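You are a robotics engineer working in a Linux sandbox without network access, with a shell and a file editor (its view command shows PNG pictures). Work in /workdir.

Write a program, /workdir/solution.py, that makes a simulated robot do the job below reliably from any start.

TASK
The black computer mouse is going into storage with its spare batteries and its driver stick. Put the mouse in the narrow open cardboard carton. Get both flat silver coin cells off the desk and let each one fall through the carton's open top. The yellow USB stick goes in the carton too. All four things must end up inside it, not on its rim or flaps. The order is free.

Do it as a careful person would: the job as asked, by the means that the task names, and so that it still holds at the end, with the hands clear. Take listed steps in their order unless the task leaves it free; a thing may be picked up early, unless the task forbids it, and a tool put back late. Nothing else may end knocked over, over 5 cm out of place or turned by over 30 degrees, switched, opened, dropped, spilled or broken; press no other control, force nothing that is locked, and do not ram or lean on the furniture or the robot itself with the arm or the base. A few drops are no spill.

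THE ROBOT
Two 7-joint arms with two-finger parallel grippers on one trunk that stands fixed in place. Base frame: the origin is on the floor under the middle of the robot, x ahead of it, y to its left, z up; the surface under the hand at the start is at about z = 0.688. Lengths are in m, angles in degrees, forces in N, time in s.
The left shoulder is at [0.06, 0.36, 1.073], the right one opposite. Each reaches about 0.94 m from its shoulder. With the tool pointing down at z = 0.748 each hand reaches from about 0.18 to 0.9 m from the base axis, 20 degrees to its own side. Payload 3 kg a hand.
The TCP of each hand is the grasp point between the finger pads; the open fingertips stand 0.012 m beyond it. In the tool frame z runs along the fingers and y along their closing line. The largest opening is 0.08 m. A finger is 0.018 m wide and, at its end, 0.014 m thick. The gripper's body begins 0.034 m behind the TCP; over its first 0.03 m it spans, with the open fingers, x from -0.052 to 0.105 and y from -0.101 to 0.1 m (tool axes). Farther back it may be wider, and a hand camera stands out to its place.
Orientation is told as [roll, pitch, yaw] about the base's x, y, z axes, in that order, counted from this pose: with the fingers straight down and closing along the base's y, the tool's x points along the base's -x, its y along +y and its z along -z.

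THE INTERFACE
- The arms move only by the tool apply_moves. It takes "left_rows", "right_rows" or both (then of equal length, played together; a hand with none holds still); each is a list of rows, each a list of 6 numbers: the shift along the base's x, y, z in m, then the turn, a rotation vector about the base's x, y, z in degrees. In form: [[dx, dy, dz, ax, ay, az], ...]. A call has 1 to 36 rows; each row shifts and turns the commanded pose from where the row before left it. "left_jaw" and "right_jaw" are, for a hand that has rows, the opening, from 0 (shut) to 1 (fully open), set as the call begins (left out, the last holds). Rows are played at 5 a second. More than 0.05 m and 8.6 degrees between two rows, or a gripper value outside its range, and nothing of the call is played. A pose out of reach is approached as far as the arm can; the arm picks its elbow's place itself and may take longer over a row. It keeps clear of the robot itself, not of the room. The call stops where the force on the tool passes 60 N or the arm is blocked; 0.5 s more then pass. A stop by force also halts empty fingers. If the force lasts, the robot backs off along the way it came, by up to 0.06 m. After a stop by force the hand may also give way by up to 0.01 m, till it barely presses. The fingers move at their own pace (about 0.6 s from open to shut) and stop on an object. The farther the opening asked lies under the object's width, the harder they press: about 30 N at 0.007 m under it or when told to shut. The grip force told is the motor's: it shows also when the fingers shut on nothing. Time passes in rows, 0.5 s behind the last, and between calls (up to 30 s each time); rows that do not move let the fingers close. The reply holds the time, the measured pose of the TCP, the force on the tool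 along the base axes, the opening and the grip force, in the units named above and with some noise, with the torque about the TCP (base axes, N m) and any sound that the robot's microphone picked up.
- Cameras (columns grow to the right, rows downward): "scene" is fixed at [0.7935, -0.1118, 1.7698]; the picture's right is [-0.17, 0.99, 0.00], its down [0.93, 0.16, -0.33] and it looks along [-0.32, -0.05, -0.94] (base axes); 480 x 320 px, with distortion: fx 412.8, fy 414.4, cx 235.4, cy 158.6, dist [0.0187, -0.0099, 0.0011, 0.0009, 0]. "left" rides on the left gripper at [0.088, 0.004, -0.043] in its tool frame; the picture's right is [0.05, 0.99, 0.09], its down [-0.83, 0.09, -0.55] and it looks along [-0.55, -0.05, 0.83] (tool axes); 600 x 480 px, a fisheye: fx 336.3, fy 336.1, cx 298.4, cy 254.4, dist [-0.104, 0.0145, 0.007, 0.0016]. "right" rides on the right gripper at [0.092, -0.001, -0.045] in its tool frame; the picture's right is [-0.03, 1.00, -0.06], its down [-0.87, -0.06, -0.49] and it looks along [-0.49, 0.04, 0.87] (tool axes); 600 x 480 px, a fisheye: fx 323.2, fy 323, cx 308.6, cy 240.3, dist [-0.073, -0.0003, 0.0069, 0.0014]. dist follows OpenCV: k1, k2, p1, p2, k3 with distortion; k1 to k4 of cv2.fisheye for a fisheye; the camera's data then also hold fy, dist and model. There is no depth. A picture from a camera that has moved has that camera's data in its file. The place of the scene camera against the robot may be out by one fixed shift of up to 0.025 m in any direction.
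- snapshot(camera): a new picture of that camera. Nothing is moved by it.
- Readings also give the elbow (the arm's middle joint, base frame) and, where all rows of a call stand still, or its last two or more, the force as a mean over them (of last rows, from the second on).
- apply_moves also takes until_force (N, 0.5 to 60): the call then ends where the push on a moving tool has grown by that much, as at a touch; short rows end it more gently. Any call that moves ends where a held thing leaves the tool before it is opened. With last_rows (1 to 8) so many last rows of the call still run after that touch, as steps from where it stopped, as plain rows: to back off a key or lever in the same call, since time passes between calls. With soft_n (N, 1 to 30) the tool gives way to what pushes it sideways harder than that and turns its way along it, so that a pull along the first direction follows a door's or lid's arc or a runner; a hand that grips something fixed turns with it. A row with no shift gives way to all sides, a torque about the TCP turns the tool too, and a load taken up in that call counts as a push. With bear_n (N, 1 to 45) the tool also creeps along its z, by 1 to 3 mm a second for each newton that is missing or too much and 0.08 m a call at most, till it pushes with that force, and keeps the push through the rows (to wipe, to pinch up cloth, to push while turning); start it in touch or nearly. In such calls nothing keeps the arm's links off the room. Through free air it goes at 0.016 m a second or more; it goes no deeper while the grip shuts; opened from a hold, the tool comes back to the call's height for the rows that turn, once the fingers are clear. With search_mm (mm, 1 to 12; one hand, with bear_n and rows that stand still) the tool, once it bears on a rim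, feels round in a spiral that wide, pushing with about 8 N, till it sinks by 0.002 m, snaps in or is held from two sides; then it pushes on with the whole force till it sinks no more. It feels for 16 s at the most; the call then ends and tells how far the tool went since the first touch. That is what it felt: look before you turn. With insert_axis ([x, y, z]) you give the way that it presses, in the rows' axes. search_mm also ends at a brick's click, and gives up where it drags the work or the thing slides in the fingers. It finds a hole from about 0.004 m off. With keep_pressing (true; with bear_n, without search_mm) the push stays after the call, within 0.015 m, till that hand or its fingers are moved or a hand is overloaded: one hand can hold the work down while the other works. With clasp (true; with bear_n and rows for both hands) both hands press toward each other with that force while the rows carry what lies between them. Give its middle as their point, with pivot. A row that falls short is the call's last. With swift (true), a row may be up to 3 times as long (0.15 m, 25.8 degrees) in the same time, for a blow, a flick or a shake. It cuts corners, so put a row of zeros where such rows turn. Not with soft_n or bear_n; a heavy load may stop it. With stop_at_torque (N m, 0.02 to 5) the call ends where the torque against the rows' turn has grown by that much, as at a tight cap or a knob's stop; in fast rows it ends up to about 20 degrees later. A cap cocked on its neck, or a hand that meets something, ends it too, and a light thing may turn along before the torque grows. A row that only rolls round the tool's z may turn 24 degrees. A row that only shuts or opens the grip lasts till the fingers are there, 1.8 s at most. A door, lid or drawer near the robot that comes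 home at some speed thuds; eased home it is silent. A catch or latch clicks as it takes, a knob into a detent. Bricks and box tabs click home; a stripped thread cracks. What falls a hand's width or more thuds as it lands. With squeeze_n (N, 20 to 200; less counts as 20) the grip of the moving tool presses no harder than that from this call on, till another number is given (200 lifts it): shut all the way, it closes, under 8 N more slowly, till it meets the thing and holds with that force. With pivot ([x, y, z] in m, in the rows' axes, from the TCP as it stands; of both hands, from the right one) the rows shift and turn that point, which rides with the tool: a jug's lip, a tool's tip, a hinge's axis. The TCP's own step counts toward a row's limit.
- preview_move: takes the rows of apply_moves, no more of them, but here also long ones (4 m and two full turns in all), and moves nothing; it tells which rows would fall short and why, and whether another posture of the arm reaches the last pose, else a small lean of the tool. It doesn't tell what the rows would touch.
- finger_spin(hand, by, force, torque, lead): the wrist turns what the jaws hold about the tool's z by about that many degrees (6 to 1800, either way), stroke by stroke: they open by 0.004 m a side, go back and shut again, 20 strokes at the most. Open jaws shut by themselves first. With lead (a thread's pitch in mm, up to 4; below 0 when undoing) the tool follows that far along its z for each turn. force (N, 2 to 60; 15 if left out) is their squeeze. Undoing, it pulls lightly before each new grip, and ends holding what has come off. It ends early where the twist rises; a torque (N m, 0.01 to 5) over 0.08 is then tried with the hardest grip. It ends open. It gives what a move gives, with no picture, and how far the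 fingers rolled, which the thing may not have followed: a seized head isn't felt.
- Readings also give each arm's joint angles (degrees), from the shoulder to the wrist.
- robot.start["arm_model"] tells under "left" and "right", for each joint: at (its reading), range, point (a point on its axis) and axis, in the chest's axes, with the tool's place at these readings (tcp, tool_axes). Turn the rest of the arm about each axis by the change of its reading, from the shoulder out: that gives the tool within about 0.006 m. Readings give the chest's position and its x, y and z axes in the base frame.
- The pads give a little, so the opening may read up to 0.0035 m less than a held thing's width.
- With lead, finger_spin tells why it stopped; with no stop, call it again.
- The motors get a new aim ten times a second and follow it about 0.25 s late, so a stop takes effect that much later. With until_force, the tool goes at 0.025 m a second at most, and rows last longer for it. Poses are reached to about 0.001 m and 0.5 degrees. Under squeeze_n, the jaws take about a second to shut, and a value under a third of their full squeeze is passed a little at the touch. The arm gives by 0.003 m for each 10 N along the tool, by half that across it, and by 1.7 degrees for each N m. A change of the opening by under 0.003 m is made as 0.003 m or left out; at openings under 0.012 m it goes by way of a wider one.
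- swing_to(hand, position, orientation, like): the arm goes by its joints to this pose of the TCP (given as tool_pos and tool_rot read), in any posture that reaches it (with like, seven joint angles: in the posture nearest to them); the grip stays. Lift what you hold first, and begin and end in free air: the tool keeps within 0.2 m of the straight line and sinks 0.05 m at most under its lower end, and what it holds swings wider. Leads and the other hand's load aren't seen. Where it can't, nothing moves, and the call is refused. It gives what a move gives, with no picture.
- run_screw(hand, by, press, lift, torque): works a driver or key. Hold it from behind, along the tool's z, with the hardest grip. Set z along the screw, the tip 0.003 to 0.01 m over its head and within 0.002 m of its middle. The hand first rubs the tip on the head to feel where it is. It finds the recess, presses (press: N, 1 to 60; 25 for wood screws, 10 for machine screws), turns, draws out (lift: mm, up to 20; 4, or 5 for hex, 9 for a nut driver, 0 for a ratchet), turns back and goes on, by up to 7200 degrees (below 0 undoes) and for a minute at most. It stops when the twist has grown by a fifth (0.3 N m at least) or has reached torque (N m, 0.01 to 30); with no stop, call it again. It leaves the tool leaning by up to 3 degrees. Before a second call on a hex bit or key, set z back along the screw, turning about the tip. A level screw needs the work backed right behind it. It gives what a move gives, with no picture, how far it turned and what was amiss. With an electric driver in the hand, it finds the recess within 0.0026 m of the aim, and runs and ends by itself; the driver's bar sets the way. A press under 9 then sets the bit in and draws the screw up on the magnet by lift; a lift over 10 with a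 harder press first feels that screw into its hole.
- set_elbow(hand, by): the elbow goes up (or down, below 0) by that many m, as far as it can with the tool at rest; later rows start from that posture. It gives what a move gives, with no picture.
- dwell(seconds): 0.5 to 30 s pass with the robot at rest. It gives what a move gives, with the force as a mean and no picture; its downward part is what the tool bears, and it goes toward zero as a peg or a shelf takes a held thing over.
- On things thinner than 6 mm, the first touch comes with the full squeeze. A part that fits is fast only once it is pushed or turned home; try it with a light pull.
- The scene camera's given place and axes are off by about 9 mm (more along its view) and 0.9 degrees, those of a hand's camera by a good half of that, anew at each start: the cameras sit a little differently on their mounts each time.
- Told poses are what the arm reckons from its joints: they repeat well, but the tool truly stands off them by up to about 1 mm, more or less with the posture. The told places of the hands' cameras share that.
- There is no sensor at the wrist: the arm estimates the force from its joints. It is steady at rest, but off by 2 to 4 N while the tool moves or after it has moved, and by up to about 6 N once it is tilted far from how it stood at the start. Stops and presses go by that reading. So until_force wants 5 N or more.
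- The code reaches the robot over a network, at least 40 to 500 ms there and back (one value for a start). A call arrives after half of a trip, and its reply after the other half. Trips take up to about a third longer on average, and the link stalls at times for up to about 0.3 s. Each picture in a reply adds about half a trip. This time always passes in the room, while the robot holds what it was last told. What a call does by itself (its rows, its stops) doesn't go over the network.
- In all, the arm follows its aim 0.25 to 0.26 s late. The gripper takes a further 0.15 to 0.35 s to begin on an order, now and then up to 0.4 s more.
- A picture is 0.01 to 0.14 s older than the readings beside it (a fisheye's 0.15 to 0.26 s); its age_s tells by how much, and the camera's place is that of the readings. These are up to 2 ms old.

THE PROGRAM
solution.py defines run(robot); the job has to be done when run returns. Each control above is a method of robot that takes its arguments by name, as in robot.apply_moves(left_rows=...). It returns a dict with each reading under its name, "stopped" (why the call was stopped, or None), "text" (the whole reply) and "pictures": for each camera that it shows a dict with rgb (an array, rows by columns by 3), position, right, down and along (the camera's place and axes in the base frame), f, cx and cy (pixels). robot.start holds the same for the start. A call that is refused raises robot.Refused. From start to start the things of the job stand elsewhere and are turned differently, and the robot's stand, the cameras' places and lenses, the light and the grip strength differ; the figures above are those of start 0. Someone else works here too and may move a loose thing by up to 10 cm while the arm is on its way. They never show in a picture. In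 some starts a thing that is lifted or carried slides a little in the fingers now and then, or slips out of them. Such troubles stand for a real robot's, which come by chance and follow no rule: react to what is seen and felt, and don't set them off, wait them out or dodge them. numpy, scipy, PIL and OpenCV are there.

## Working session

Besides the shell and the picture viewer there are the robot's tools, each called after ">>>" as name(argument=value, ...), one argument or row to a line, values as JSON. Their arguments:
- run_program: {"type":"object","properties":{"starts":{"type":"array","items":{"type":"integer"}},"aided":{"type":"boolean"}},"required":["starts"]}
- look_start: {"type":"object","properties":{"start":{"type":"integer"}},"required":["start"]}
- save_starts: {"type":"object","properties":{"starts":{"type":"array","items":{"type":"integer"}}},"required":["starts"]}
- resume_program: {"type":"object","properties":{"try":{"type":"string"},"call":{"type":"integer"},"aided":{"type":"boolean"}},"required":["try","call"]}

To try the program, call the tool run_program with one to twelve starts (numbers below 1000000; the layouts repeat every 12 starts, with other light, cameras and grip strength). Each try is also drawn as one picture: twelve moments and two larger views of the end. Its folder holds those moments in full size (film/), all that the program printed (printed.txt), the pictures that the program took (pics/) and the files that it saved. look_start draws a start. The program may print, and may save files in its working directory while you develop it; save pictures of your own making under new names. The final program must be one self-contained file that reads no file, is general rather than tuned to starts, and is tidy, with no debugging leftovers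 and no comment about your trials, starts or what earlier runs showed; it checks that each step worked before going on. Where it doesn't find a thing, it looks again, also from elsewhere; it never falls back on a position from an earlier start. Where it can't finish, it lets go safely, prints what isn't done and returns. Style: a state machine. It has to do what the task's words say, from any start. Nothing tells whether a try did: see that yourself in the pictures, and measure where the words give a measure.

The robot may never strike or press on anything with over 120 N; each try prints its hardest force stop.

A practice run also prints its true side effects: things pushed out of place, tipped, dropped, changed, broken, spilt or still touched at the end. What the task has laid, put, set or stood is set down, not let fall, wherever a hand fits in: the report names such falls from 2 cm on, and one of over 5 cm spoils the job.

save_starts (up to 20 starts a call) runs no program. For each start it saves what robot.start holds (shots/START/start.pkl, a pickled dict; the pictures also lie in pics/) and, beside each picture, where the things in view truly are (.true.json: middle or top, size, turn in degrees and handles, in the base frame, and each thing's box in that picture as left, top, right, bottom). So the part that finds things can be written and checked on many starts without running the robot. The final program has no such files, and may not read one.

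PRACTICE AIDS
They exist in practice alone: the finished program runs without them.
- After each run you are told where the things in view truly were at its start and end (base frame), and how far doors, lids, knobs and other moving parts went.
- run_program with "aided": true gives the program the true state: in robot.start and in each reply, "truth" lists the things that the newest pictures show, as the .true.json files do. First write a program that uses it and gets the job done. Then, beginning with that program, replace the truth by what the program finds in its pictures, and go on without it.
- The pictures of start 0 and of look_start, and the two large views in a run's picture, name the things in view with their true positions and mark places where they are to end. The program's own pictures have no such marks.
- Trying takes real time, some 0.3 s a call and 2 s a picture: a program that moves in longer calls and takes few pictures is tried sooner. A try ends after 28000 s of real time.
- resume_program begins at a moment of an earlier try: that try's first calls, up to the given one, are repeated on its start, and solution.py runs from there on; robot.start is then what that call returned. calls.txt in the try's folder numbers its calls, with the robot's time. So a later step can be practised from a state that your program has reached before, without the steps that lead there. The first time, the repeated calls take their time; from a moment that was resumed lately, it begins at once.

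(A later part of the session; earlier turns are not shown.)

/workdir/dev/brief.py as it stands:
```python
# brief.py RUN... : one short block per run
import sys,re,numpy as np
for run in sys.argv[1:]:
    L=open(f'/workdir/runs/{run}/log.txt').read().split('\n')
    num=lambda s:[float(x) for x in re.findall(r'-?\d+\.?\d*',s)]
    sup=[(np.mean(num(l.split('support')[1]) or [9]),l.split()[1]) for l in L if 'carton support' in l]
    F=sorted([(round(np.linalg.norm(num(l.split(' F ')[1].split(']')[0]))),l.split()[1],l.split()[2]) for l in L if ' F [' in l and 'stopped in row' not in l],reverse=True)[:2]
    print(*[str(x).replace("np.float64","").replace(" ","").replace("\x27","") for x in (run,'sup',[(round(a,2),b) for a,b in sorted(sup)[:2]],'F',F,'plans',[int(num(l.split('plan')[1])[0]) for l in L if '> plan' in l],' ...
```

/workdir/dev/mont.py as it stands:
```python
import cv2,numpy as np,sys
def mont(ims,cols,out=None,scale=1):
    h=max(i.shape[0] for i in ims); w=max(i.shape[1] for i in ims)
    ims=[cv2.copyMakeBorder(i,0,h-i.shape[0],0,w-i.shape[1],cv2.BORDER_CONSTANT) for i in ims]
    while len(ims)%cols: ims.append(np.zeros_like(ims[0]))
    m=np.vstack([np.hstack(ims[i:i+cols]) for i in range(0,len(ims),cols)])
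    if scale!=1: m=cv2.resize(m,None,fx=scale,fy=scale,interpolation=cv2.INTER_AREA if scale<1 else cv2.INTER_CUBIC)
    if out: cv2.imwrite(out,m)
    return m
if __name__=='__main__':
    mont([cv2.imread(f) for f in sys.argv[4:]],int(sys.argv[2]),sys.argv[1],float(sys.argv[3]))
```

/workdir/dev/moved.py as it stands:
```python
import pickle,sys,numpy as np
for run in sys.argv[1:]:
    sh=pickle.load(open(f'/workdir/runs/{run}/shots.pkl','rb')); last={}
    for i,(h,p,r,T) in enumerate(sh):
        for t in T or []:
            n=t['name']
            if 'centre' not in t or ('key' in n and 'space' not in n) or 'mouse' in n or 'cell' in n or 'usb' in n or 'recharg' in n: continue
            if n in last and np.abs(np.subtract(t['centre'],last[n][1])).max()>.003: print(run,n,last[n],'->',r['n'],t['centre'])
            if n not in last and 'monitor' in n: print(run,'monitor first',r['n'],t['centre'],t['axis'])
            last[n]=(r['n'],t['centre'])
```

>>> run_program(
  starts=[24,25,26,27,28,29,30,31,32,33,34,35],
  aided=true,
)

```text
start 24: the program ran to its end; ended at 722 s after 358 calls; force stops 0; side effects: none; picture: runs/019_start24/film.png
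truly, at the start (base frame, m): mouse middle [0.517, -0.54, 0.709], turned -86.0 degrees; open game pad carton middle [0.673, 0.11, 0.787], turned 178.0 degrees; old coin cell middle [0.497, 0.098, 0.692], turned 3.0 degrees; coin cell middle [0.57, 0.117, 0.692], turned 112.0 degrees; usb stick middle [0.577, -0.029, 0.695], turned -53.0 degrees; monitor screen middle [0.824, -0.46, 0.923], turned to -0.0 degrees (shut -4.0, open 16.0)
truly, at the end (base frame, m): mouse middle [0.674, 0.106, 0.75], turned -2.0 degrees; open game pad carton middle [0.673, 0.111, 0.787], turned 178.0 degrees; usb stick middle [0.692, 0.13, 0.701], turned 112.0 degrees; microphone gain knob middle [0.442, -0.658, 0.902], turned to 0.0 degrees (shut 0.0, open 240.0); microphone middle [0.442, -0.654, 0.86], turned to -0.0 degrees (shut -20.0, open 30.0)
truly, parts that move: monitor screen turns from -4 (shut) to 16 (open) degrees: -0 at the start, -0 to -0 on the way, -0 at the end; microphone gain knob turns from 0 (shut) to 240 (open) degrees: 0 at the start, 0 to 0 on the way, 0 at the end; microphone turns from -20 (shut) to 30 (open) degrees: -0 at the start, -0 to -0 on the way, -0 at the end; monitor power button slides from 0 (shut) to 1 (open) mm: -0 at the start, -0 to -0 on the way, -0 at the end; microphone light button slides from 0 (shut) to 2 (open) mm: -0 at the start, -0 to -0 on the way, -0 at the end; microphone mute button slides from 0 (shut) to 2 (open) mm: -0 at the start, -0 to -0 on the way, -0 at the end; battery tester test button slides from 0 (shut) to 2 (open) mm: -0 at the start, -0 to -0 on the way, -0 at the end; lead tester power switch turns from -7 (shut) to 7 (open) degrees: -7 at the start, -7 to -7 on the way, -7 at the end
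pick: the coin cell is no longer where it was
pick: the left hand missed the coin cell

start 25: the program ran to its end; ended at 476 s after 237 calls; force stops 0; side effects: none; picture: runs/019_start25/film.png
truly, at the start (base frame, m): mouse middle [0.485, -0.579, 0.747], turned -89.0 degrees; open game pad carton middle [0.602, 0.093, 0.829], turned 165.0 degrees; old coin cell middle [0.504, 0.111, 0.729], turned 103.0 degrees; coin cell middle [0.485, -0.042, 0.729], turned -95.0 degrees; usb stick middle [0.578, -0.049, 0.732], turned -61.0 degrees; monitor screen middle [0.811, -0.508, 0.971], turned to -0.0 degrees (shut -4.0, open 16.0); battery tester test button middle [0.702, 0.274, 0.749], slid to -0.0 (shut 0.0, open 0.002); tester remote middle [0.595, 0.255, 0.742], turned -123.0 degrees
truly, at the end (base frame, m): mouse middle [0.607, 0.09, 0.788], turned -35.0 degrees; open game pad carton middle [0.602, 0.094, 0.829], turned 165.0 degrees; old coin cell middle [0.658, 0.071, 0.733], turned -163.0 degrees; microphone middle [0.401, -0.694, 0.905], turned to -0.0 degrees (shut -20.0, open 30.0)
truly, parts that move: monitor screen turns from -4 (shut) to 16 (open) degrees: -0 at the start, -0 to -0 on the way, -0 at the end; battery tester test button slides from 0 (shut) to 2 (open) mm: -0 at the start, -0 to -0 on the way, -0 at the end; microphone gain knob turns from 0 (shut) to 240 (open) degrees: 0 at the start, 0 to 0 on the way, 0 at the end; microphone turns from -20 (shut) to 30 (open) degrees: -0 at the start, -0 to -0 on the way, -0 at the end; front keyboard left arrow key slides from 0 (shut) to 3 (open) mm: -0 at the start, -0 to -0 on the way, -0 at the end; front keyboard right control key slides from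 0 (shut) to 3 (open) mm: -0 at the start, -0 to -0 on the way, -0 at the end; front keyboard down arrow key slides from 0 (shut) to 3 (open) mm: -0 at the start, -0 to -0 on the way, -0 at the end; microphone light button slides from 0 (shut) to 2 (open) mm: -0 at the start, -0 to -0 on the way, -0 at the end

start 26: the program ran to its end; ended at 571 s after 286 calls; force stops 0; side effects: none; picture: runs/019_start26/film.png
truly, at the start (base frame, m): mouse middle [0.676, -0.359, 0.818], turned -78.0 degrees; open game pad carton middle [0.798, 0.316, 0.908], turned 127.0 degrees; old coin cell middle [0.704, 0.246, 0.799], turned -166.0 degrees; coin cell middle [0.561, 0.3, 0.799], turned -136.0 degrees; usb stick middle [0.661, 0.241, 0.802], turned -157.0 degrees
truly, at the end (base frame, m): mouse middle [0.795, 0.314, 0.854], turned -53.0 degrees; open game pad carton middle [0.8, 0.318, 0.908], turned 127.0 degrees; old coin cell middle [0.743, 0.358, 0.803], turned -40.0 degrees; usb stick middle [0.81, 0.276, 0.806], turned -155.0 degrees; microphone gain knob middle [0.611, -0.505, 1.041], turned to 0.0 degrees (shut 0.0, open 240.0); microphone middle [0.61, -0.5, 0.992], turned to -0.0 degrees (shut -20.0, open 30.0); microphone light button middle [0.579, -0.546, 0.988], slid to -0.0 (shut 0.0, open 0.002); microphone mute button middle [0.584, -0.562, 0.991], slid to -0.0 (shut 0.0, open 0.002)
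truly, parts that move: microphone gain knob turns from 0 (shut) to 240 (open) degrees: 0 at the start, 0 to 0 on the way, 0 at the end; microphone turns from -20 (shut) to 30 (open) degrees: -0 at the start, -0 to -0 on the way, -0 at the end; microphone light button slides from 0 (shut) to 2 (open) mm: -0 at the start, -0 to -0 on the way, -0 at the end; microphone mute button slides from 0 (shut) to 2 (open) mm: -0 at the start, -0 to -0 on the way, -0 at the end; front keyboard left control key slides from 0 (shut) to 4 (open) mm: -0 at the start, -0 to -0 on the way, -0 at the end; front keyboard caps lock key slides from 0 (shut) to 4 (open) mm: -0 at the start, -0 to -0 on the way, -0 at the end; front keyboard backtick key slides from 0 (shut) to 4 (open) mm: -0 at the start, -0 to -0 on the way, -0 at the end; front keyboard tab key slides from 0 (shut) to 4 (open) mm: -0 at the start, -0 to -0 on the way, -0 at the end
pick: the coin cell is no longer where it was
pick: the mouse slipped out of the fingers

start 27: the program ran to its end; ended at 807 s after 432 calls; force stops 0; side effects: none; picture: runs/019_start27/film.png
truly, at the start (base frame, m): mouse middle [0.519, -0.329, 0.805], turned -77.0 degrees; open game pad carton middle [0.69, 0.49, 0.892], turned 87.0 degrees; old coin cell middle [0.423, 0.28, 0.786], turned -80.0 degrees; coin cell middle [0.427, 0.21, 0.786], turned 10.0 degrees; usb stick middle [0.493, 0.266, 0.788], turned 123.0 degrees; front keyboard v key middle [0.48, 0.016, 0.812], slid to -0.0 (shut 0.0, open 0.004); front keyboard f key middle [0.498, 0.03, 0.812], slid to -0.0 (shut 0.0, open 0.004); front keyboard c key middle [0.476, 0.035, 0.812], slid to -0.0 (shut 0.0, open 0.004); front keyboard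 g key middle [0.502, 0.01, 0.812], slid to -0.0 (shut 0.0, open 0.004); front keyboard b key middle [0.485, -0.004, 0.812], slid to -0.0 (shut 0.0, open 0.004); front keyboard space key middle [0.466, -0.011, 0.812], slid to -0.0 (shut 0.0, open 0.004); front keyboard t key middle [0.521, 0.019, 0.812], slid to -0.0 (shut 0.0, open 0.004); front keyboard d key middle [0.494, 0.049, 0.812], slid to -0.0 (shut 0.0, open 0.004); front keyboard r key middle [0.516, 0.039, 0.812], slid to -0.0 (shut 0.0, open 0.004); front keyboard h key middle [0.506, -0.01, 0.812], slid to -0.0 (shut 0.0, open 0.004); front keyboard x key middle [0.472, 0.055, 0.812], slid to -0.0 (shut 0.0, open 0.004)
truly, at the end (base frame, m): mouse middle [0.685, 0.513, 0.837], turned -95.0 degrees; open game pad carton middle [0.689, 0.492, 0.892], turned 87.0 degrees; usb stick middle [0.7, 0.442, 0.792], turned -61.0 degrees; microphone gain knob middle [0.455, -0.474, 1.024], turned to 0.0 degrees (shut 0.0, open 240.0); microphone middle [0.454, -0.469, 0.975], turned to -0.1 degrees (shut -20.0, open 30.0); microphone light button middle [0.424, -0.514, 0.972], slid to -0.0 (shut 0.0, open 0.002); microphone mute button middle [0.429, -0.53, 0.975], slid to -0.0 (shut 0.0, open 0.002); headphones middle [0.488, -0.553, 0.889], turned -100.0 degrees; microphone arm upper link middle [0.612, -0.663, 0.961], turned to 0.0 degrees (shut -5.0, open 70.0); coiled usb lead middle [0.611, -0.671, 0.928], turned -85.0 degrees
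truly, parts that move: front keyboard v key slides from 0 (shut) to 4 (open) mm: -0 at the start, -0 to -0 on the way, -0 at the end; front keyboard f key slides from 0 (shut) to 4 (open) mm: -0 at the start, -0 to -0 on the way, -0 at the end; front keyboard c key slides from 0 (shut) to 4 (open) mm: -0 at the start, -0 to -0 on the way, -0 at the end; front keyboard g key slides from 0 (shut) to 4 (open) mm: -0 at the start, -0 to -0 on the way, -0 at the end; front keyboard b key slides from 0 (shut) to 4 (open) mm: -0 at the start, -0 to -0 on the way, -0 at the end; front keyboard space key slides from 0 (shut) to 4 (open) mm: -0 at the start, -0 to -0 on the way, -0 at the end; front keyboard t key slides from 0 (shut) to 4 (open) mm: -0 at the start, -0 to -0 on the way, -0 at the end; front keyboard d key slides from 0 (shut) to 4 (open) mm: -0 at the start, -0 to -0 on the way, -0 at the end
survey: the carton is not to be seen
survey: the carton is not to be seen

start 28: the program ran to its end; ended at 751 s after 496 calls; force stops 0; side effects: none; picture: runs/019_start28/film.png
truly, at the start (base frame, m): mouse middle [0.564, -0.567, 0.816], turned -82.0 degrees; open game pad carton middle [0.779, 0.244, 0.906], turned 67.0 degrees; old coin cell middle [0.567, 0.17, 0.796], turned -98.0 degrees; coin cell middle [0.502, 0.194, 0.796], turned 144.0 degrees; usb stick middle [0.589, 0.028, 0.799], turned -171.0 degrees
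truly, at the end (base frame, m): mouse middle [0.663, 0.03, 0.812], turned 38.0 degrees; open game pad carton middle [0.779, 0.244, 0.906], turned 67.0 degrees; old coin cell middle [0.784, 0.169, 0.808], turned 73.0 degrees; coin cell middle [0.782, 0.271, 0.8], turned -6.0 degrees; usb stick middle [0.805, 0.22, 0.807], turned -177.0 degrees; microphone gain knob middle [0.488, -0.711, 1.04], turned to 0.0 degrees (shut 0.0, open 240.0); microphone middle [0.487, -0.705, 0.99], turned to -0.0 degrees (shut -20.0, open 30.0)
truly, parts that move: microphone gain knob turns from 0 (shut) to 240 (open) degrees: 0 at the start, 0 to 0 on the way, 0 at the end; microphone turns from -20 (shut) to 30 (open) degrees: -0 at the start, -0 to -0 on the way, -0 at the end; microphone light button slides from 0 (shut) to 2 (open) mm: -0 at the start, -0 to -0 on the way, -0 at the end; microphone mute button slides from 0 (shut) to 2 (open) mm: -0 at the start, -0 to -0 on the way, -0 at the end; battery tester test button slides from 0 (shut) to 2 (open) mm: -0 at the start, -0 to -0 on the way, -0 at the end; rear keyboard left control key slides from 0 (shut) to 4 (open) mm: -0 at the start, -0 to -0 on the way, -0 at the end; front keyboard escape key slides from 0 (shut) to 4 (open) mm: -0 at the start, -0 to -0 on the way, -0 at the end; rear keyboard left shift key slides from 0 (shut) to 4 (open) mm: -0 at the start, -0 to -0 on the way, -0 at the end
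pick: the coin cell is no longer where it was
pick: the USB stick slipped out of the fingers
release: the mouse slipped out of the fingers
Not done: 1 mouse is not in the carton.

start 29: the program ran to its end; ended at 1124 s after 633 calls; force stops 0; side effects: none; picture: runs/019_start29/film.png
truly, at the start (base frame, m): mouse middle [0.666, -0.562, 0.746], turned -76.0 degrees; open game pad carton middle [0.733, 0.125, 0.828], turned 156.0 degrees; old coin cell middle [0.628, 0.127, 0.728], turned 20.0 degrees; coin cell middle [0.553, 0.082, 0.728], turned -100.0 degrees; usb stick middle [0.627, -0.025, 0.73], turned 166.0 degrees; front keyboard left alt key middle [0.593, -0.201, 0.753], slid to -0.0 (shut 0.0, open 0.003); front keyboard system key middle [0.588, -0.178, 0.753], slid to -0.0 (shut 0.0, open 0.003); front keyboard x key middle [0.614, -0.208, 0.752], slid to -0.0 (shut 0.0, open 0.003); front keyboard space key middle [0.61, -0.269, 0.753], slid to -0.0 (shut 0.0, open 0.003); front keyboard c key middle [0.618, -0.226, 0.752], slid to -0.0 (shut 0.0, open 0.003); front keyboard z key middle [0.61, -0.19, 0.752], slid to -0.0 (shut 0.0, open 0.003); front keyboard v key middle [0.623, -0.244, 0.752], slid to -0.0 (shut 0.0, open 0.003); front keyboard left control key middle [0.582, -0.156, 0.753], slid to -0.0 (shut 0.0, open 0.003); front keyboard b key middle [0.627, -0.262, 0.752], slid to -0.0 (shut 0.0, open 0.003); front keyboard left shift key middle [0.603, -0.161, 0.752], slid to -0.0 (shut 0.0, open 0.003); front keyboard d key middle [0.634, -0.213, 0.752], slid to -0.0 (shut 0.0, open 0.003)
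truly, at the end (base frame, m): mouse middle [0.737, 0.123, 0.779], turned -24.0 degrees; open game pad carton middle [0.735, 0.129, 0.828], turned 156.0 degrees; old coin cell middle [0.628, 0.127, 0.728], turned 20.0 degrees; usb stick middle [0.725, 0.116, 0.734], turned -111.0 degrees; microphone gain knob middle [0.611, -0.698, 0.949], turned to 0.0 degrees (shut 0.0, open 240.0)
truly, parts that move: front keyboard left alt key slides from 0 (shut) to 3 (open) mm: -0 at the start, -0 to -0 on the way, -0 at the end; front keyboard system key slides from 0 (shut) to 3 (open) mm: -0 at the start, -0 to -0 on the way, -0 at the end; front keyboard x key slides from 0 (shut) to 3 (open) mm: -0 at the start, -0 to -0 on the way, -0 at the end; front keyboard space key slides from 0 (shut) to 3 (open) mm: -0 at the start, -0 to -0 on the way, -0 at the end; front keyboard c key slides from 0 (shut) to 3 (open) mm: -0 at the start, -0 to -0 on the way, -0 at the end; front keyboard z key slides from 0 (shut) to 3 (open) mm: -0 at the start, -0 to -0 on the way, -0 at the end; front keyboard v key slides from 0 (shut) to 3 (open) mm: -0 at the start, -0 to -0 on the way, -0 at the end; front keyboard left control key slides from 0 (shut) to 3 (open) mm: -0 at the start, -0 to -0 on the way, -0 at the end
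pick: the coin cell is no longer where it was
pick: the coin cell is no longer where it was
pick: the coin cell is no longer where it was
pick: the coin cell is no longer where it was
Not done: 1 coin cell is not in the carton.

start 30: the program ran to its end; ended at 562 s after 310 calls; force stops 0; side effects: none; picture: runs/019_start30/film.png
truly, at the start (base frame, m): mouse middle [0.419, -0.37, 0.819], turned -88.0 degrees; open game pad carton middle [0.685, 0.287, 0.909], turned 54.0 degrees; old coin cell middle [0.382, 0.272, 0.799], turned 135.0 degrees; coin cell middle [0.383, 0.384, 0.799], turned -149.0 degrees; usb stick middle [0.487, 0.213, 0.802], turned 99.0 degrees
truly, at the end (base frame, m): mouse middle [0.677, 0.287, 0.857], turned -126.0 degrees; open game pad carton middle [0.685, 0.287, 0.909], turned 54.0 degrees; usb stick middle [0.645, 0.271, 0.812], turned -179.0 degrees; microphone gain knob middle [0.343, -0.531, 1.043], turned to 0.0 degrees (shut 0.0, open 240.0); microphone middle [0.342, -0.526, 0.994], turned to -0.0 degrees (shut -20.0, open 30.0); monitor screen middle [0.776, -0.282, 1.067], turned to -0.1 degrees (shut -4.0, open 16.0)
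truly, parts that move: monitor screen turns from -4 (shut) to 16 (open) degrees: -0.1 at the start, -0.1 to -0.1 on the way, -0.1 at the end; microphone gain knob turns from 0 (shut) to 240 (open) degrees: 0 at the start, 0 to 0 on the way, 0 at the end; microphone turns from -20 (shut) to 30 (open) degrees: -0 at the start, -0 to -0 on the way, -0 at the end; monitor power button slides from 0 (shut) to 2 (open) mm: -0 at the start, -0 to -0 on the way, -0 at the end; microphone arm upper link turns from -5 (shut) to 70 (open) degrees: 0 at the start, 0 to 0 on the way, 0 at the end; microphone light button slides from 0 (shut) to 2 (open) mm: -0 at the start, -0 to -0 on the way, -0 at the end; microphone mute button slides from 0 (shut) to 2 (open) mm: -0 at the start, -0 to -0 on the way, -0 at the end; battery tester test button slides from 0 (shut) to 2 (open) mm: -0 at the start, -0 to -0 on the way, -0 at the end
pick: the coin cell is no longer where it was

start 31: the program ran to its end; ended at 692 s after 386 calls; force stops 0; side effects: none; picture: runs/019_start31/film.png
truly, at the start (base frame, m): mouse middle [0.599, -0.653, 0.797], turned -82.0 degrees; open game pad carton middle [0.866, -0.008, 0.883], turned -14.0 degrees; old coin cell middle [0.608, 0.098, 0.778], turned -44.0 degrees; coin cell middle [0.632, -0.012, 0.778], turned 10.0 degrees; usb stick middle [0.646, -0.072, 0.781], turned 2.0 degrees; front keyboard left alt key middle [0.566, -0.262, 0.804], slid to -0.0 (shut 0.0, open 0.004); front keyboard space key middle [0.575, -0.335, 0.805], slid to -0.0 (shut 0.0, open 0.004); front keyboard system key middle [0.563, -0.237, 0.804], slid to -0.0 (shut 0.0, open 0.004); front keyboard c key middle [0.589,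 -0.291, 0.804], slid to -0.0 (shut 0.0, open 0.004); front keyboard v key middle [0.592, -0.311, 0.804], slid to -0.0 (shut 0.0, open 0.004); front keyboard x key middle [0.587, -0.271, 0.804], slid to -0.0 (shut 0.0, open 0.004); front keyboard b key middle [0.594, -0.33, 0.804], slid to -0.0 (shut 0.0, open 0.004); front keyboard z key middle [0.584, -0.252, 0.804], slid to -0.0 (shut 0.0, open 0.004); front keyboard left control key middle [0.559, -0.213, 0.804], slid to -0.0 (shut 0.0, open 0.004); front keyboard n key middle [0.596, -0.35, 0.804], slid to -0.0 (shut 0.0, open 0.004); front keyboard left shift key middle [0.58, -0.22, 0.804], slid to -0.0 (shut 0.0, open 0.004)
truly, at the end (base frame, m): mouse middle [0.84, -0.007, 0.829], turned 160.0 degrees; open game pad carton middle [0.863, -0.017, 0.883], turned -14.0 degrees; old coin cell middle [0.889, -0.01, 0.785], turned 173.0 degrees; usb stick middle [0.892, -0.028, 0.783], turned 94.0 degrees; front keyboard right alt key middle [0.584, -0.409, 0.804], slid to -0.0 (shut 0.0, open 0.004); front keyboard space key middle [0.575, -0.335, 0.805], slid to -0.0 (shut 0.0, open 0.004); front keyboard function key middle [0.587, -0.433, 0.804], slid to -0.0 (shut 0.0, open 0.004); front keyboard menu key middle [0.59, -0.458, 0.804], slid to -0.0 (shut 0.0, open 0.004); front keyboard m key middle [0.599, -0.37, 0.804], slid to -0.0 (shut 0.0, open 0.004); front keyboard comma key middle [0.601, -0.389, 0.804], slid to -0.0 (shut 0.0, open 0.004); front keyboard n key middle [0.596, -0.35, 0.804], slid to -0.0 (shut 0.0, open 0.004); front keyboard dot key middle [0.604, -0.409, 0.804], slid to -0.0 (shut 0.0, open 0.004); front keyboard b key middle [0.594, -0.33, 0.804], slid to -0.0 (shut 0.0, open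 0.004); lead tester power switch middle [0.574, 0.523, 0.808], turned to -7.0 degrees (shut -7.0, open 7.0); front keyboard slash key middle [0.606, -0.428, 0.804], slid to -0.0 (shut 0.0, open 0.004); front keyboard right control key middle [0.593, -0.482, 0.804], slid to -0.0 (shut 0.0, open 0.004)
truly, parts that move: front keyboard left alt key slides from 0 (shut) to 4 (open) mm: -0 at the start, -0 to -0 on the way, -0 at the end; front keyboard space key slides from 0 (shut) to 4 (open) mm: -0 at the start, -0 to -0 on the way, -0 at the end; front keyboard system key slides from 0 (shut) to 4 (open) mm: -0 at the start, -0 to -0 on the way, -0 at the end; front keyboard c key slides from 0 (shut) to 4 (open) mm: -0 at the start, -0 to -0 on the way, -0 at the end; front keyboard v key slides from 0 (shut) to 4 (open) mm: -0 at the start, -0 to -0 on the way, -0 at the end; front keyboard x key slides from 0 (shut) to 4 (open) mm: -0 at the start, -0 to -0 on the way, -0 at the end; front keyboard b key slides from 0 (shut) to 4 (open) mm: -0 at the start, -0 to -0 on the way, -0 at the end; front keyboard z key slides from 0 (shut) to 4 (open) mm: -0 at the start, -0 to -0 on the way, -0 at the end
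pick: the coin cell is no longer where it was

start 32: the program ran to its end; ended at 547 s after 303 calls; force stops 0; side effects: none; picture: runs/019_start32/film.png
truly, at the start (base frame, m): mouse middle [0.515, -0.578, 0.779], turned -87.0 degrees; open game pad carton middle [0.55, 0.141, 0.866], turned 65.0 degrees; old coin cell middle [0.679, 0.056, 0.76], turned -157.0 degrees; coin cell middle [0.699, 0.026, 0.76], turned -179.0 degrees; usb stick middle [0.601, -0.018, 0.763], turned 159.0 degrees; monitor screen middle [0.859, -0.494, 1.017], turned to -0.1 degrees (shut -4.0, open 16.0)
truly, at the end (base frame, m): mouse middle [0.561, 0.166, 0.815], turned -115.0 degrees; open game pad carton middle [0.557, 0.137, 0.866], turned 65.0 degrees; usb stick middle [0.569, 0.084, 0.772], turned -87.0 degrees; microphone gain knob middle [0.43, -0.707, 0.994], turned to 0.0 degrees (shut 0.0, open 240.0); microphone middle [0.43, -0.702, 0.946], turned to -0.0 degrees (shut -20.0, open 30.0)
truly, parts that move: monitor screen turns from -4 (shut) to 16 (open) degrees: -0.1 at the start, -0.1 to -0.1 on the way, -0.1 at the end; microphone gain knob turns from 0 (shut) to 240 (open) degrees: 0 at the start, 0 to 0 on the way, 0 at the end; microphone turns from -20 (shut) to 30 (open) degrees: -0 at the start, -0 to -0 on the way, -0 at the end; microphone light button slides from 0 (shut) to 2 (open) mm: -0 at the start, -0 to -0 on the way, -0 at the end; battery tester test button slides from 0 (shut) to 2 (open) mm: -0 at the start, -0 to -0 on the way, -0 at the end; rear keyboard left control key slides from 0 (shut) to 4 (open) mm: -0 at the start, -0 to -0 on the way, -0 at the end; rear keyboard escape key slides from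 0 (shut) to 4 (open) mm: -0 at the start, -0 to -0 on the way, -0 at the end; rear keyboard tab key slides from 0 (shut) to 4 (open) mm: -0 at the start, -0 to -0 on the way, -0 at the end
pick: the coin cell slipped out of the fingers
pick: the coin cell slipped out of the fingers

start 33: the program ran to its end; ended at 361 s after 226 calls; force stops 0; side effects: none; picture: runs/019_start33/film.png
truly, at the start (base frame, m): mouse middle [0.532, -0.478, 0.719], turned -81.0 degrees; open game pad carton middle [0.75, 0.102, 0.796], turned -119.0 degrees; old coin cell middle [0.499, 0.189, 0.702], turned 110.0 degrees; coin cell middle [0.501, -0.031, 0.702], turned 166.0 degrees; usb stick middle [0.567, 0.038, 0.704], turned 124.0 degrees; monitor screen middle [0.832, -0.371, 0.933], turned to -0.0 degrees (shut -4.0, open 16.0); front keyboard right alt key middle [0.514, -0.26, 0.725], slid to -0.0 (shut 0.0, open 0.003); front keyboard dot key middle [0.532, -0.26, 0.725], slid to -0.0 (shut 0.0, open 0.003); front keyboard comma key middle [0.529, -0.243, 0.725], slid to -0.0 (shut 0.0, open 0.003); front keyboard function key middle [0.517, -0.282, 0.725], slid to -0.0 (shut 0.0, open 0.003); front keyboard slash key middle [0.535, -0.278, 0.725], slid to -0.0 (shut 0.0, open 0.003); front keyboard m key middle [0.527, -0.225, 0.725], slid to -0.0 (shut 0.0, open 0.003); front keyboard l key middle [0.548, -0.249, 0.725], slid to -0.0 (shut 0.0, open 0.003); front keyboard semicolon key middle [0.551, -0.266, 0.725], slid to -0.0 (shut 0.0, open 0.003); front keyboard k key middle [0.546, -0.231, 0.725], slid to -0.0 (shut 0.0, open 0.003); front keyboard o key middle [0.565, -0.242, 0.725], slid to -0.0 (shut 0.0, open 0.003)
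truly, at the end (base frame, m): mouse middle [0.781, 0.111, 0.749], turned 56.0 degrees; open game pad carton middle [0.764, 0.093, 0.796], turned -124.0 degrees; old coin cell middle [0.779, 0.088, 0.704], turned 47.0 degrees; microphone gain knob middle [0.468, -0.602, 0.912], turned to 0.0 degrees (shut 0.0, open 240.0); microphone middle [0.467, -0.598, 0.869], turned to -0.0 degrees (shut -20.0, open 30.0); microphone light button middle [0.438, -0.635, 0.866], slid to -0.0 (shut 0.0, open 0.002); microphone mute button middle [0.441, -0.649, 0.869], slid to -0.0 (shut 0.0, open 0.002); front keyboard right arrow key middle [0.532, -0.385, 0.725], slid to -0.0 (shut 0.0, open 0.003); front keyboard down arrow key middle [0.53, -0.368, 0.725], slid to -0.0 (shut 0.0, open 0.003); front keyboard left arrow key middle [0.527, -0.35, 0.725], slid to -0.0 (shut 0.0, open 0.003); front keyboard right control key middle [0.524, -0.326, 0.725], slid to -0.0 (shut 0.0, open 0.003); front keyboard up arrow key middle [0.547, -0.365, 0.725], slid to -0.0 (shut 0.0, open 0.003); front keyboard menu key middle [0.521, -0.304, 0.725], slid to -0.0 (shut 0.0, open 0.003); front keyboard right shift key middle [0.539, -0.31, 0.725], slid to -0.0 (shut 0.0, open 0.003); front keyboard function key middle [0.517, -0.282, 0.725], slid to -0.0 (shut 0.0, open 0.003); front keyboard enter key middle [0.557, -0.312, 0.725], slid to -0.0 (shut 0.0, open 0.003)
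truly, parts that move: monitor screen turns from -4 (shut) to 16 (open) degrees: -0 at the start, -0 to -0 on the way, -0 at the end; front keyboard right alt key slides from 0 (shut) to 3 (open) mm: -0 at the start, -0 to -0 on the way, -0 at the end; front keyboard dot key slides from 0 (shut) to 3 (open) mm: -0 at the start, -0 to -0 on the way, -0 at the end; front keyboard comma key slides from 0 (shut) to 3 (open) mm: -0 at the start, -0 to -0 on the way, -0 at the end; front keyboard function key slides from 0 (shut) to 3 (open) mm: -0 at the start, -0 to -0 on the way, -0 at the end; front keyboard slash key slides from 0 (shut) to 3 (open) mm: -0 at the start, -0 to -0 on the way, -0 at the end; front keyboard m key slides from 0 (shut) to 3 (open) mm: -0 at the start, -0 to -0 on the way, -0 at the end; front keyboard l key slides from 0 (shut) to 3 (open) mm: -0 at the start, -0 to -0 on the way, -0 at the end

start 34: the program ran to its end; ended at 440 s after 242 calls; force stops 0; side effects: none; picture: runs/019_start34/film.png
truly, at the start (base frame, m): mouse middle [0.606, -0.463, 0.739], turned -78.0 degrees; open game pad carton middle [0.662, 0.202, 0.819], turned 155.0 degrees; old coin cell middle [0.632, 0.025, 0.721], turned 66.0 degrees; coin cell middle [0.528, 0.224, 0.721], turned -125.0 degrees; usb stick middle [0.61, 0.082, 0.724], turned -34.0 degrees; front keyboard space key middle [0.563, -0.172, 0.746], slid to -0.0 (shut 0.0, open 0.003); front keyboard right alt key middle [0.577, -0.239, 0.745], slid to -0.0 (shut 0.0, open 0.003); front keyboard m key middle [0.588, -0.202, 0.745], slid to -0.0 (shut 0.0, open 0.003); front keyboard function key middle [0.581, -0.261, 0.745], slid to -0.0 (shut 0.0, open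 0.003); front keyboard comma key middle [0.591, -0.22, 0.745], slid to -0.0 (shut 0.0, open 0.003); front keyboard n key middle [0.584, -0.184, 0.745], slid to -0.0 (shut 0.0, open 0.003); front keyboard dot key middle [0.595, -0.238, 0.745], slid to -0.0 (shut 0.0, open 0.003); front keyboard b key middle [0.581, -0.166, 0.745], slid to -0.0 (shut 0.0, open 0.003); front keyboard slash key middle [0.599, -0.256, 0.745], slid to -0.0 (shut 0.0, open 0.003); front keyboard v key middle [0.577, -0.148, 0.745], slid to -0.0 (shut 0.0, open 0.003); front keyboard menu key middle [0.585, -0.284, 0.745], slid to -0.0 (shut 0.0, open 0.003)
truly, at the end (base frame, m): mouse middle [0.665, 0.195, 0.772], turned -26.0 degrees; open game pad carton middle [0.662, 0.202, 0.819], turned 154.0 degrees; usb stick middle [0.655, 0.183, 0.727], turned -117.0 degrees; microphone gain knob middle [0.546, -0.594, 0.938], turned to 0.0 degrees (shut 0.0, open 240.0); microphone middle [0.545, -0.589, 0.894], turned to -0.1 degrees (shut -20.0, open 30.0); microphone light button middle [0.517, -0.629, 0.891], slid to -0.0 (shut 0.0, open 0.002); microphone mute button middle [0.521, -0.644, 0.893], slid to -0.0 (shut 0.0, open 0.002)
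truly, parts that move: front keyboard space key slides from 0 (shut) to 3 (open) mm: -0 at the start, -0 to -0 on the way, -0 at the end; front keyboard right alt key slides from 0 (shut) to 3 (open) mm: -0 at the start, -0 to -0 on the way, -0 at the end; front keyboard m key slides from 0 (shut) to 3 (open) mm: -0 at the start, -0 to -0 on the way, -0 at the end; front keyboard function key slides from 0 (shut) to 3 (open) mm: -0 at the start, -0 to -0 on the way, -0 at the end; front keyboard comma key slides from 0 (shut) to 3 (open) mm: -0 at the start, -0 to -0 on the way, -0 at the end; front keyboard n key slides from 0 (shut) to 3 (open) mm: -0 at the start, -0 to -0 on the way, -0 at the end; front keyboard dot key slides from 0 (shut) to 3 (open) mm: -0 at the start, -0 to -0 on the way, -0 at the end; front keyboard b key slides from 0 (shut) to 3 (open) mm: -0 at the start, -0 to -0 on the way, -0 at the end
pick: the coin cell is no longer where it was
release: the coin cell slipped out of the fingers

start 35: the program ran to its end; ended at 388 s after 234 calls; force stops 0; side effects: none; picture: runs/019_start35/film.png
truly, at the start (base frame, m): mouse middle [0.583, -0.618, 0.79], turned -88.0 degrees; open game pad carton middle [0.889, -0.015, 0.876], turned -5.0 degrees; old coin cell middle [0.638, 0.108, 0.771], turned 68.0 degrees; coin cell middle [0.782, 0.118, 0.771], turned -62.0 degrees; usb stick middle [0.68, -0.037, 0.774], turned -51.0 degrees
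truly, at the end (base frame, m): mouse middle [0.891, -0.017, 0.824], turned 165.0 degrees; open game pad carton middle [0.888, -0.02, 0.876], turned -6.0 degrees; usb stick middle [0.95, -0.025, 0.775], turned -5.0 degrees; microphone gain knob middle [0.495, -0.747, 1.006], turned to 0.0 degrees (shut 0.0, open 240.0)
truly, parts that move: microphone gain knob turns from 0 (shut) to 240 (open) degrees: 0 at the start, 0 to 0 on the way, 0 at the end; microphone turns from -20 (shut) to 30 (open) degrees: -0 at the start, -0 to -0 on the way, -0 at the end; battery tester test button slides from 0 (shut) to 2 (open) mm: -0 at the start, -0 to -0 on the way, -0 at the end; rear keyboard left control key slides from 0 (shut) to 4 (open) mm: -0 at the start, -0 to -0 on the way, -0 at the end; front keyboard backtick key slides from 0 (shut) to 4 (open) mm: -0 at the start, -0 to -0 on the way, -0 at the end; front keyboard escape key slides from 0 (shut) to 4 (open) mm: -0 at the start, -0 to -0 on the way, -0 at the end; front keyboard tab key slides from 0 (shut) to 4 (open) mm: -0 at the start, -0 to -0 on the way, -0 at the end; front keyboard caps lock key slides from 0 (shut) to 4 (open) mm: -0 at the start, -0 to -0 on the way, -0 at the end
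```

```bash
cd /workdir && python3 dev/brief.py 019_start{24,25,26,27,28,29,30,31,32,33,34,35}; python3 dev/moved.py 019_start{24,25,26,27,28,29,30,31,32,33,34,35} | grep -v "monitor first" | cut -c1-160; grep "PRINT\|> find\|> plan" runs/019_start29/log.txt | sed -e 's/  */ /g' | cut -c1-150 | head -24
```

```text
019_start24 sup [((0.33),#314),((0.37),#134)] F [(4,#325,swing),(3,#57,swing)] plans [0,158,63,3,192,31,168,0,8,134] in [[1.0,0.0,0.0],[0.0,0.033,0.192],[1.0,0.048,0.088],[0.0,0.007,0.867]] refit [0.82,0.86,0.9] search 1 ref 0
019_start25 sup [((0.33),#193),((0.34),#190)] F [(4,#213,apply),(3,#98,apply)] plans [84,172,0,169,18,195,8,142] in [[1.0,0.0,0.0],[2.0,0.0,0.026],[1.0,0.04,0.218],[1.0,0.001,0.829]] refit [0.79,0.79,0.9] search 0 ref 1
019_start26 sup [((0.33),#167),((0.34),#126)] F [(6,#269,swing),(6,#263,apply)] plans [12,198,0,20,223,0,198,54,34,156] in [[1.0,0.0,0.0],[1.0,0.095,0.095],[2.0,0.102,0.063],[1.0,0.012,0.864]] refit [0.76,0.81,0.87] search 0 ref 0
019_start27 sup [((0.24),#157),((0.24),#160)] F [(5,#204,apply),(4,#89,swing)] plans [2,181,2,175,1,211,24,155] in [[1.0,0.008,0.0],[1.0,0.004,0.073],[2.0,0.095,0.226],[0.0,0.017,0.373]] refit [0.74,0.72,0.94] search 3 ref 0
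019_start28 sup [((0.3),#82),((0.3),#128)] F [(4,#63,apply),(4,#6,swing)] plans [0,0,200,8,200,2,2,233,14,159] in [[1.0,0.001,0.0],[2.0,0.007,0.212],[1.0,0.026,0.127]] refit [0.84,0.83] search 4 ref 0
019_start29 sup [((0.38),#127),((0.4),#84)] F [(5,#466,swing),(5,#339,swing)] plans [80,0,168,3,199,81,123,123,14,142] in [[1.0,0.0,0.0],[1.0,0.085,0.157],[0.0,0.01,0.921]] refit [0.81,0.88,0.91] search 7 ref 0
019_start30 sup [((0.29),#65),((0.3),#167)] F [(6,#280,apply),(5,#67,apply)] plans [11,186,15,0,215,16,179,14,167] in [[1.0,0.001,0.0],[0.0,0.068,0.283],[1.0,0.081,0.056],[0.0,0.001,0.526]] refit [0.74,0.81,0.91] search 1 ref 0
019_start31 sup [((0.18),#65),((0.21),#322)] F [(6,#304,apply),(5,#368,swing)] plans [0,236,2,3,259,0,237,13,203] in [[1.0,0.0,0.0],[1.0,0.05,0.266],[1.0,0.056,0.027],[1.0,0.019,0.538]] refit [0.79,0.86,0.96] search 2 ref 2
019_start32 sup [((0.29),#63),((0.3),#170)] F [(5,#165,swing),(5,#112,swing)] plans [14,179,4,5,5,178,10,208,9,154] in [[1.0,0.0,0.0],[2.0,0.0,0.062],[2.0,0.03,0.039],[0.0,0.026,0.741]] refit [0.75,0.79,0.92] search 0 ref 2
019_start33 sup [((0.25),#92),((0.26),#218)] F [(4,#121,swing),(3,#98,apply)] plans [0,160,2,160,5,207,8,139] in [[1.0,0.0,0.0],[2.0,0.0,0.02],[1.0,0.069,0.179],[0.0,0.0,0.872]] refit [0.8,0.77,0.94] search 0 ref 0
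019_start34 sup [((0.36),#160),((0.38),#63)] F [(6,#217,apply),(5,#216,apply)] plans [2,163,6,198,19,15,167,14,141] in [[1.0,0.0,0.0],[1.0,0.084,0.155],[2.0,0.084,0.039],[0.0,0.003,0.92]] refit [0.87,0.83,0.88] search 0 ref 0
019_start35 sup [((0.18),#103),((0.19),#63)] F [(5,#190,apply),(5,#150,apply)] plans [0,254,5,254,1,275,14,230] in [[1.0,0.0,0.0],[2.0,0.001,0.017],[2.0,0.058,0.109],[0.0,0.024,0.848]] refit [0.8,0.88,0.9] search 0 ref 1
019_start24 parts tray (280, [0.953, 0.472, 1.133]) -> 280 [0.965, 0.643, 1.133]
019_start29 open game pad carton (626, [0.733, 0.125, 0.828]) -> 631 [0.735, 0.129, 0.828]
019_start31 open game pad carton (322, [0.866, -0.007, 0.883]) -> 331 [0.863, -0.017, 0.883]
019_start32 open game pad carton (293, [0.55, 0.141, 0.866]) -> 299 [0.557, 0.137, 0.866]
019_start33 open game pad carton (218, [0.75, 0.102, 0.796]) -> 224 [0.764, 0.093, 0.796]
019_start35 open game pad carton (221, [0.889, -0.015, 0.876]) -> 230 [0.888, -0.02, 0.876]
 40.7 #28 > find ('USB stick', [([0.6256, -0.0326], 75, 0.75)]) 0.9s
 40.7 #28 > find ('coin cell', [([0.627, 0.126], 0, 0.92), ([0.552, 0.081], 0, 0.78)]) 1.9s
 40.7 #28 > find ('mouse', [([0.6666, -0.5617], 13, 0.85)]) 4.1s
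 88.4 #38 > find ('USB stick', [([0.6256, -0.033], 76, 0.88)]) 0.0s
 88.4 #38 > find ('coin cell', [([0.628, 0.126], 0, 0.95), ([0.553, 0.081], 0, 0.92)]) 0.1s
 88.4 #38 > plan (80, '[0.628, 0.126, 0.741][0, -31, -7]', np.float64(0.034), [20, 4, 0, 138, -41, 10, 52]) 5.1s
 110.6 #51 PRINT pick: the coin cell is no longer where it was
 124.0 #59 > find ('USB stick', [([0.6253, -0.0317], 76, 0.86)]) 0.0s
 124.0 #59 > find ('coin cell', [([0.552, 0.082], 0, 0.93), ([0.628, 0.127], 0, 0.93)]) 0.1s
 124.0 #59 > plan (0, '[0.552, 0.082, 0.738][0, 0, 0]', np.float64(0.034), [29, 9, 0, 121, 0, 50, 29]) 0.1s
 156.0 #77 > plan (168, '[0.736, 0.134, 0.853][8, -27, -130]', 0.027, [12, 39, 0, 78, 29, 72, -128]) 0.7s
 196.3 #101 > find ('USB stick', [([0.6252, -0.0311], 76, 0.88)]) 0.0s
 196.3 #101 > find ('coin cell', [([0.6273, 0.1263], 0, 0.91)]) 0.1s
 196.3 #101 > plan (3, '[0.625, -0.031, 0.738][0, 0, -104]', np.float64(0.032), [35, 29, 0, 91, 0, 60, -69]) 0.1s
 232.5 #121 > plan (199, '[0.736, 0.133, 0.877][25, -14, -177]', 0.026, [12, 39, 0, 77, 29, 73, -173]) 0.4s
 269.2 #143 > find ('coin cell', [([0.6283, 0.1263], 0, 0.96)]) 0.1s
 269.2 #143 > plan (81, '[0.628, 0.126, 0.741][0, -31, -7]', np.float64(0.034), [20, 4, 0, 138, -41, 10, 51]) 4.8s
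 291.1 #156 PRINT pick: the coin cell is no longer where it was
 305.8 #164 > find ('coin cell', [([0.6273, 0.1263], 0, 0.95)]) 0.1s
 305.8 #164 > plan (123, '[0.627, 0.126, 0.741][0, -31, -7]', np.float64(0.034), [20, 3, 0, 139, -41, 10, 52]) 2.2s
 325.0 #177 PRINT pick: the coin cell is no longer where it was
 339.9 #185 > find ('coin cell', [([0.6273, 0.1263], 0, 0.94)]) 0.1s
 339.9 #185 > plan (123, '[0.627, 0.126, 0.741][0, -31, -7]', np.float64(0.034), [20, 3, 0, 139, -41, 10, 52]) 2.3s
 359.1 #198 PRINT pick: the coin cell is no longer where it was
```

```bash
cd /workdir && cat dev/data.py | head -50; grep "#4[0-9] \|#5[01] " runs/019_start29/log.txt | cut -c1-130
```

```text
import pickle,sys,time,glob,os
sys.path.insert(0,'/workdir/dev')
import sol
sol.log=lambda *a:None
from sol import *
from mont import mont
np.set_printoptions(precision=4,suppress=True,linewidth=200)
def toolpose(r,h): return Pose(r[h+'_tool_pos'],Rotation.from_euler('xyz',r[h+'_tool_rot'],degrees=True).as_matrix()@TOOL_DOWN)
def load(s):
    sh=pickle.load(open(f'/workdir/runs/004_start{s}/shots.pkl','rb'))
    return [View(h,p,toolpose(r,h),r[h+'_width']) for h,p,r,t in sh],{t['name']:t for x in sh for t in x[3]}
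def cached(s):
    S,V,T=pickle.load(open(f'/workdir/dev/cache/{s}.pkl','rb'))
    for v in V: v.white=v._white()
    return S,V,T
def carton_err(c,T):
    t=T['open game pad carton']; ctr=c.place([0,0.0047,0.0965])
    return np.round((ctr-t['centre'])*1e3,1),round(wrap(heading(c.pose.R[:,0])-t['yaw']),1),round(c.scale-t['size'][2]/.193,3),round(np.degrees(np.arccos(c.pose.R[2,2])),1),t['tilt']
def draw(v,shape,k=2,pad=20,size=None):
    im=cv2.resize(v.rgb[:,:,::-1],None,fx=k,fy=k,interpolation=cv2.INTER_CUBIC)
    uv=(v.project(shape.place(shape.outline(v)))+.5)*k-.5
    for a,b in uv: cv2.line(im,tuple(np.round((a*.7+b*.3)*8).astype(int)),tuple(np.round((a*.3+b*.7)*8).astype(int)),(0,255,0),1,cv2.LINE_AA,3)
    lo=np.clip(uv.reshape(-1,2).min(0)-pad,0,[im.shape[1]-20,im.shape[0]-20]).astype(int); hi=np.maximum((uv.reshape(-1,2).max(0)+pad).astype(int),lo+20)
    im=im[lo[1]:hi[1],lo[0]:hi[0]]
    if size: f=size/max(im.shape[:2]); im=cv2.resize(im,None,fx=f,fy=f,interpolation=cv2.INTER_AREA)
    return im
def runviews(run,S=None):
    sh=pickle.load(open(f'/workdir/runs/{run}/shots.pkl','rb')); out=[]
    for h,p,r,t in sh:
        if h=='scene': out.append(None); continue
        v=View(h,p,toolpose(r,h),r[h+'_width']); v.r=r; v.T={x['name']:x for x in t or []}
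        out.append(S.correct(v) if S else v)
    return out
def gam(im,g=.55): return ((im/255.)**g*255).astype(np.uint8)
def true_mouse(t): return Mouse(Pose(np.r_[t['centre'][:2],t['foot_top_z'][0]],turn(Z,t['yaw']+90)),t['size'][1]/.11)
def kin(s):
    st=pickle.load(open(f'/workdir/shots/{s}/start.pkl','rb'))
    return {h:Kinematics(st['arm_model'][h],Pose(st['chest position'],np.transpose(st['chest axes']))) for h in HANDS}

def true_carton(t):
    sc=t['size'][0]/.139; R=turn(Z,t['yaw'])
    return Carton(Pose(np.r_[t['centre'][:2],t['foot_top_z'][0]]-R[:,1]*.0047*sc,R),sc*1.005)

def runstate(run):
    st=pickle.load(open(f'/workdir/runs/{run}/state.pkl','rb')); S=Survey(); S.mount=st['mount']
    st['carton']=Carton(Pose(*st['carton'][:2]),st['carton'][2]); return st,runviews(run,S)
def crop(v,pts,size=300,pad=10,g=.6):
    uv=v.project(pts); lo=np.clip(uv.min(0)-pad,0,[580,460]).astype(int); hi=np.maximum((uv.max(0)+pad).astype(int),lo+20)
    im=gam(v.rgb[lo[1]:hi[1],lo[0]:hi[0],::-1],g); f=size/max(im.shape[:2]); return cv2.resize(im,None,fx=f,fy=f,interpolation=cv2.INTER_CUBIC)
def true_small(t,s,desk):
  97.8 #41   snap 12 left
  99.5 #43   snap 13 right
  99.5 #43    carton support [0.46 0.49]
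 102.8 #44   apply l [0.5816, 0.1322, 0.8185] [0, -31, -8] w 0.034 F [-0.8, -0.5, 0.8]  
 104.2 #46   snap 14 right
 104.2 #46    carton support [0.54]
 106.1 #48   snap 15 left
 109.3 #49   apply l [0.6155, 0.1282, 0.7672] [0, -31, -7] w 0.034 F [-2.4, -2.3, -1.0]  
 110.6 #51   snap 16 left
 110.6 #51 PRINT pick: the coin cell is no longer where it was
 110.6 #51 == do_recover
```

```bash
cd /workdir && cat dev/src/10_camera.py | head -110
```

```text
# ---------------------------------------------------------------- cameras

def bilinear(image, uv):
    """Values of an image at pixel places of any shape (..., 2); zero outside."""
    flat = np.asarray(uv, np.float32).reshape(-1, 2)
    rows = max(1, -(-len(flat) // 1024))
    grid = np.zeros((rows * 1024, 2), np.float32)
    grid[:len(flat)] = flat
    values = cv2.remap(image, grid.reshape(rows, 1024, 2), None, cv2.INTER_LINEAR)
    return values.reshape((-1,) + image.shape[2:])[:len(flat)].reshape(np.shape(uv)[:-1] + image.shape[2:])


def plane_grid(centre, half, cell, z):
    """Points of a level square patch; rows run along x and columns along y."""
    steps = np.arange(-round(half / cell), round(half / cell) + 1) * cell
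    x, y = np.meshgrid(centre[0] + steps, centre[1] + steps, indexing="ij")
    return np.stack([x, y, np.full_like(x, z)], -1)


class View:
    """One fisheye picture from a hand camera, with its told and its corrected pose."""

    def __init__(self, hand, picture, tool, opening):
        self.hand, self.tool, self.opening = hand, tool, opening
        self.rgb = np.ascontiguousarray(picture["rgb"], np.uint8)
        u, _, vt = np.linalg.svd(np.array([picture["right"], picture["down"], picture["along"]], float).T)
        self.told = self.pose = Pose(picture["position"], u @ vt)
        self.focal = np.array([picture["f"], picture.get("fy", picture["f"])], float)
        self.centre = np.array([picture["cx"], picture["cy"]], float)
        self.dist = np.r_[np.array(picture.get("dist", []), float), np.zeros(5)]
        self.fisheye = picture.get("model") == "fisheye"
        self.lit = self._image_circle()
        self.features = None
        self.set_pose(self.told)
        self.white = self._white()

    def _white(self):
        """The colour of the light, plain surfaces in the picture."""
        pixels = self.rgb[::4, ::4][self.lit[::4, ::4]].astype(np.float32)
        palest = np.argsort(pixels.min(1))
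        return np.median(pixels[palest[int(0.8 * len(pixels)):int(0.95 * len(pixels))]], 0) + 1

    def _image_circle(self):
        rows, cols = np.indices(self.rgb.shape[:2])
        radius = np.hypot(cols - self.centre[0], rows - self.centre[1]).astype(int)
        bright = cv2.blur(self.rgb, (3, 3)).max(axis=2) > 25
        share = np.bincount(radius.ravel(), bright.ravel()) / np.maximum(np.bincount(radius.ravel()), 1)
        return radius < np.max(np.flatnonzero(share > 0.05), initial=250) - 5

    def set_pose(self, pose):
        """Takes a corrected pose and masks out the camera's own hand."""
        self.pose = pose
        own = np.zeros(self.rgb.shape[:2], np.uint8)
        for low, high in hand_boxes(self.opening, self.tool.into(pose.p))[:VISIBLE_BOXES]:
            for face in box_faces(low - 0.002, high + 0.002):
                cv2.fillPoly(own, [np.round(self.project(self.tool.out(face))).astype(np.int32)], 1)
        self.valid = (self.lit & (own == 0)).astype(np.float32)
        self.valid[[0, 1, -2, -1], :] = self.valid[:, [0, 1, -2, -1]] = 0

    def without(self, points):
        """A copy that is blind where the hull of these points stands in the way."""
        masked = copy.copy(self)
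        hull = cv2.convexHull(np.round(self.project(points)).astype(np.int32))
        masked.valid = cv2.polylines(cv2.fillConvexPoly(self.valid.copy(), hull, 0), [hull], True, 0, 2)
        return masked

    def _radius(self, angle):
        if self.fisheye:
            return angle * np.polyval(np.r_[self.dist[3::-1], 1], np.minimum(angle, 1.35) ** 2)
        tangent = np.tan(np.minimum(angle, 1.4))
        return tangent * np.polyval(np.r_[self.dist[[4, 1, 0]], 1], np.minimum(tangent, 1.3) ** 2)

    def project(self, points):
        q = self.pose.into(points)
        off_axis = np.hypot(q[..., 0], q[..., 1]) + 1e-12
        scale = self._radius(np.arctan2(off_axis, q[..., 2])) / off_axis
        return q[..., :2] * scale[..., None] * self.focal + self.centre

    def local_rays(self, uv):
        m = (np.asarray(uv, float) - self.centre) / self.focal
        radius = np.linalg.norm(m, axis=-1, keepdims=True) + 1e-12
        table = np.linspace(0, 1.4, 700)
        angle = np.interp(radius, self._radius(table), table)
        return np.concatenate([m * np.sin(angle) / radius, np.cos(angle)], -1)

    def sees(self, points):
        return bilinear(self.valid, self.project(points)) > 0.99

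    def colours(self, points):
        """The colours at these places and whether the picture shows them."""
        uv = self.project(points)
        return bilinear(self.rgb, uv), bilinear(self.valid, uv) > 0.99

    def find_features(self, z):
        """Upright SIFT features of the picture as it would look from straight above."""
        drop = self.pose.p[2] - z
        cell = drop / 330
        grid = plane_grid(self.pose.p + 0.6 * drop * self.pose.R[:, 2], 1.2 * drop, cell, z)
        rgb, seen = self.colours(grid)
        grey = (255 * (cv2.cvtColor(rgb, cv2.COLOR_RGB2GRAY) / 255) ** 0.7).astype(np.uint8)
        sift = cv2.SIFT_create(2000, contrastThreshold=0.015)
        found = sift.detect(grey, cv2.erode(seen.astype(np.uint8), np.ones((15, 15), np.uint8)))
        upright = [cv2.KeyPoint(x, y, size, 0, 0, octave) for (x, y), size, octave
                   in sorted({(k.pt, k.size, k.octave) for k in found if k.size < 14})]
        if len(upright) < 10:
            return
        upright, descriptors = sift.compute(grey, upright)
        places = grid[0, 0] + cell * np.array([[k.pt[1] - 0.25, k.pt[0] - 0.25, 0] for k in upright])
        self.features = (unit(self.pose.into(places)), descriptors)
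```

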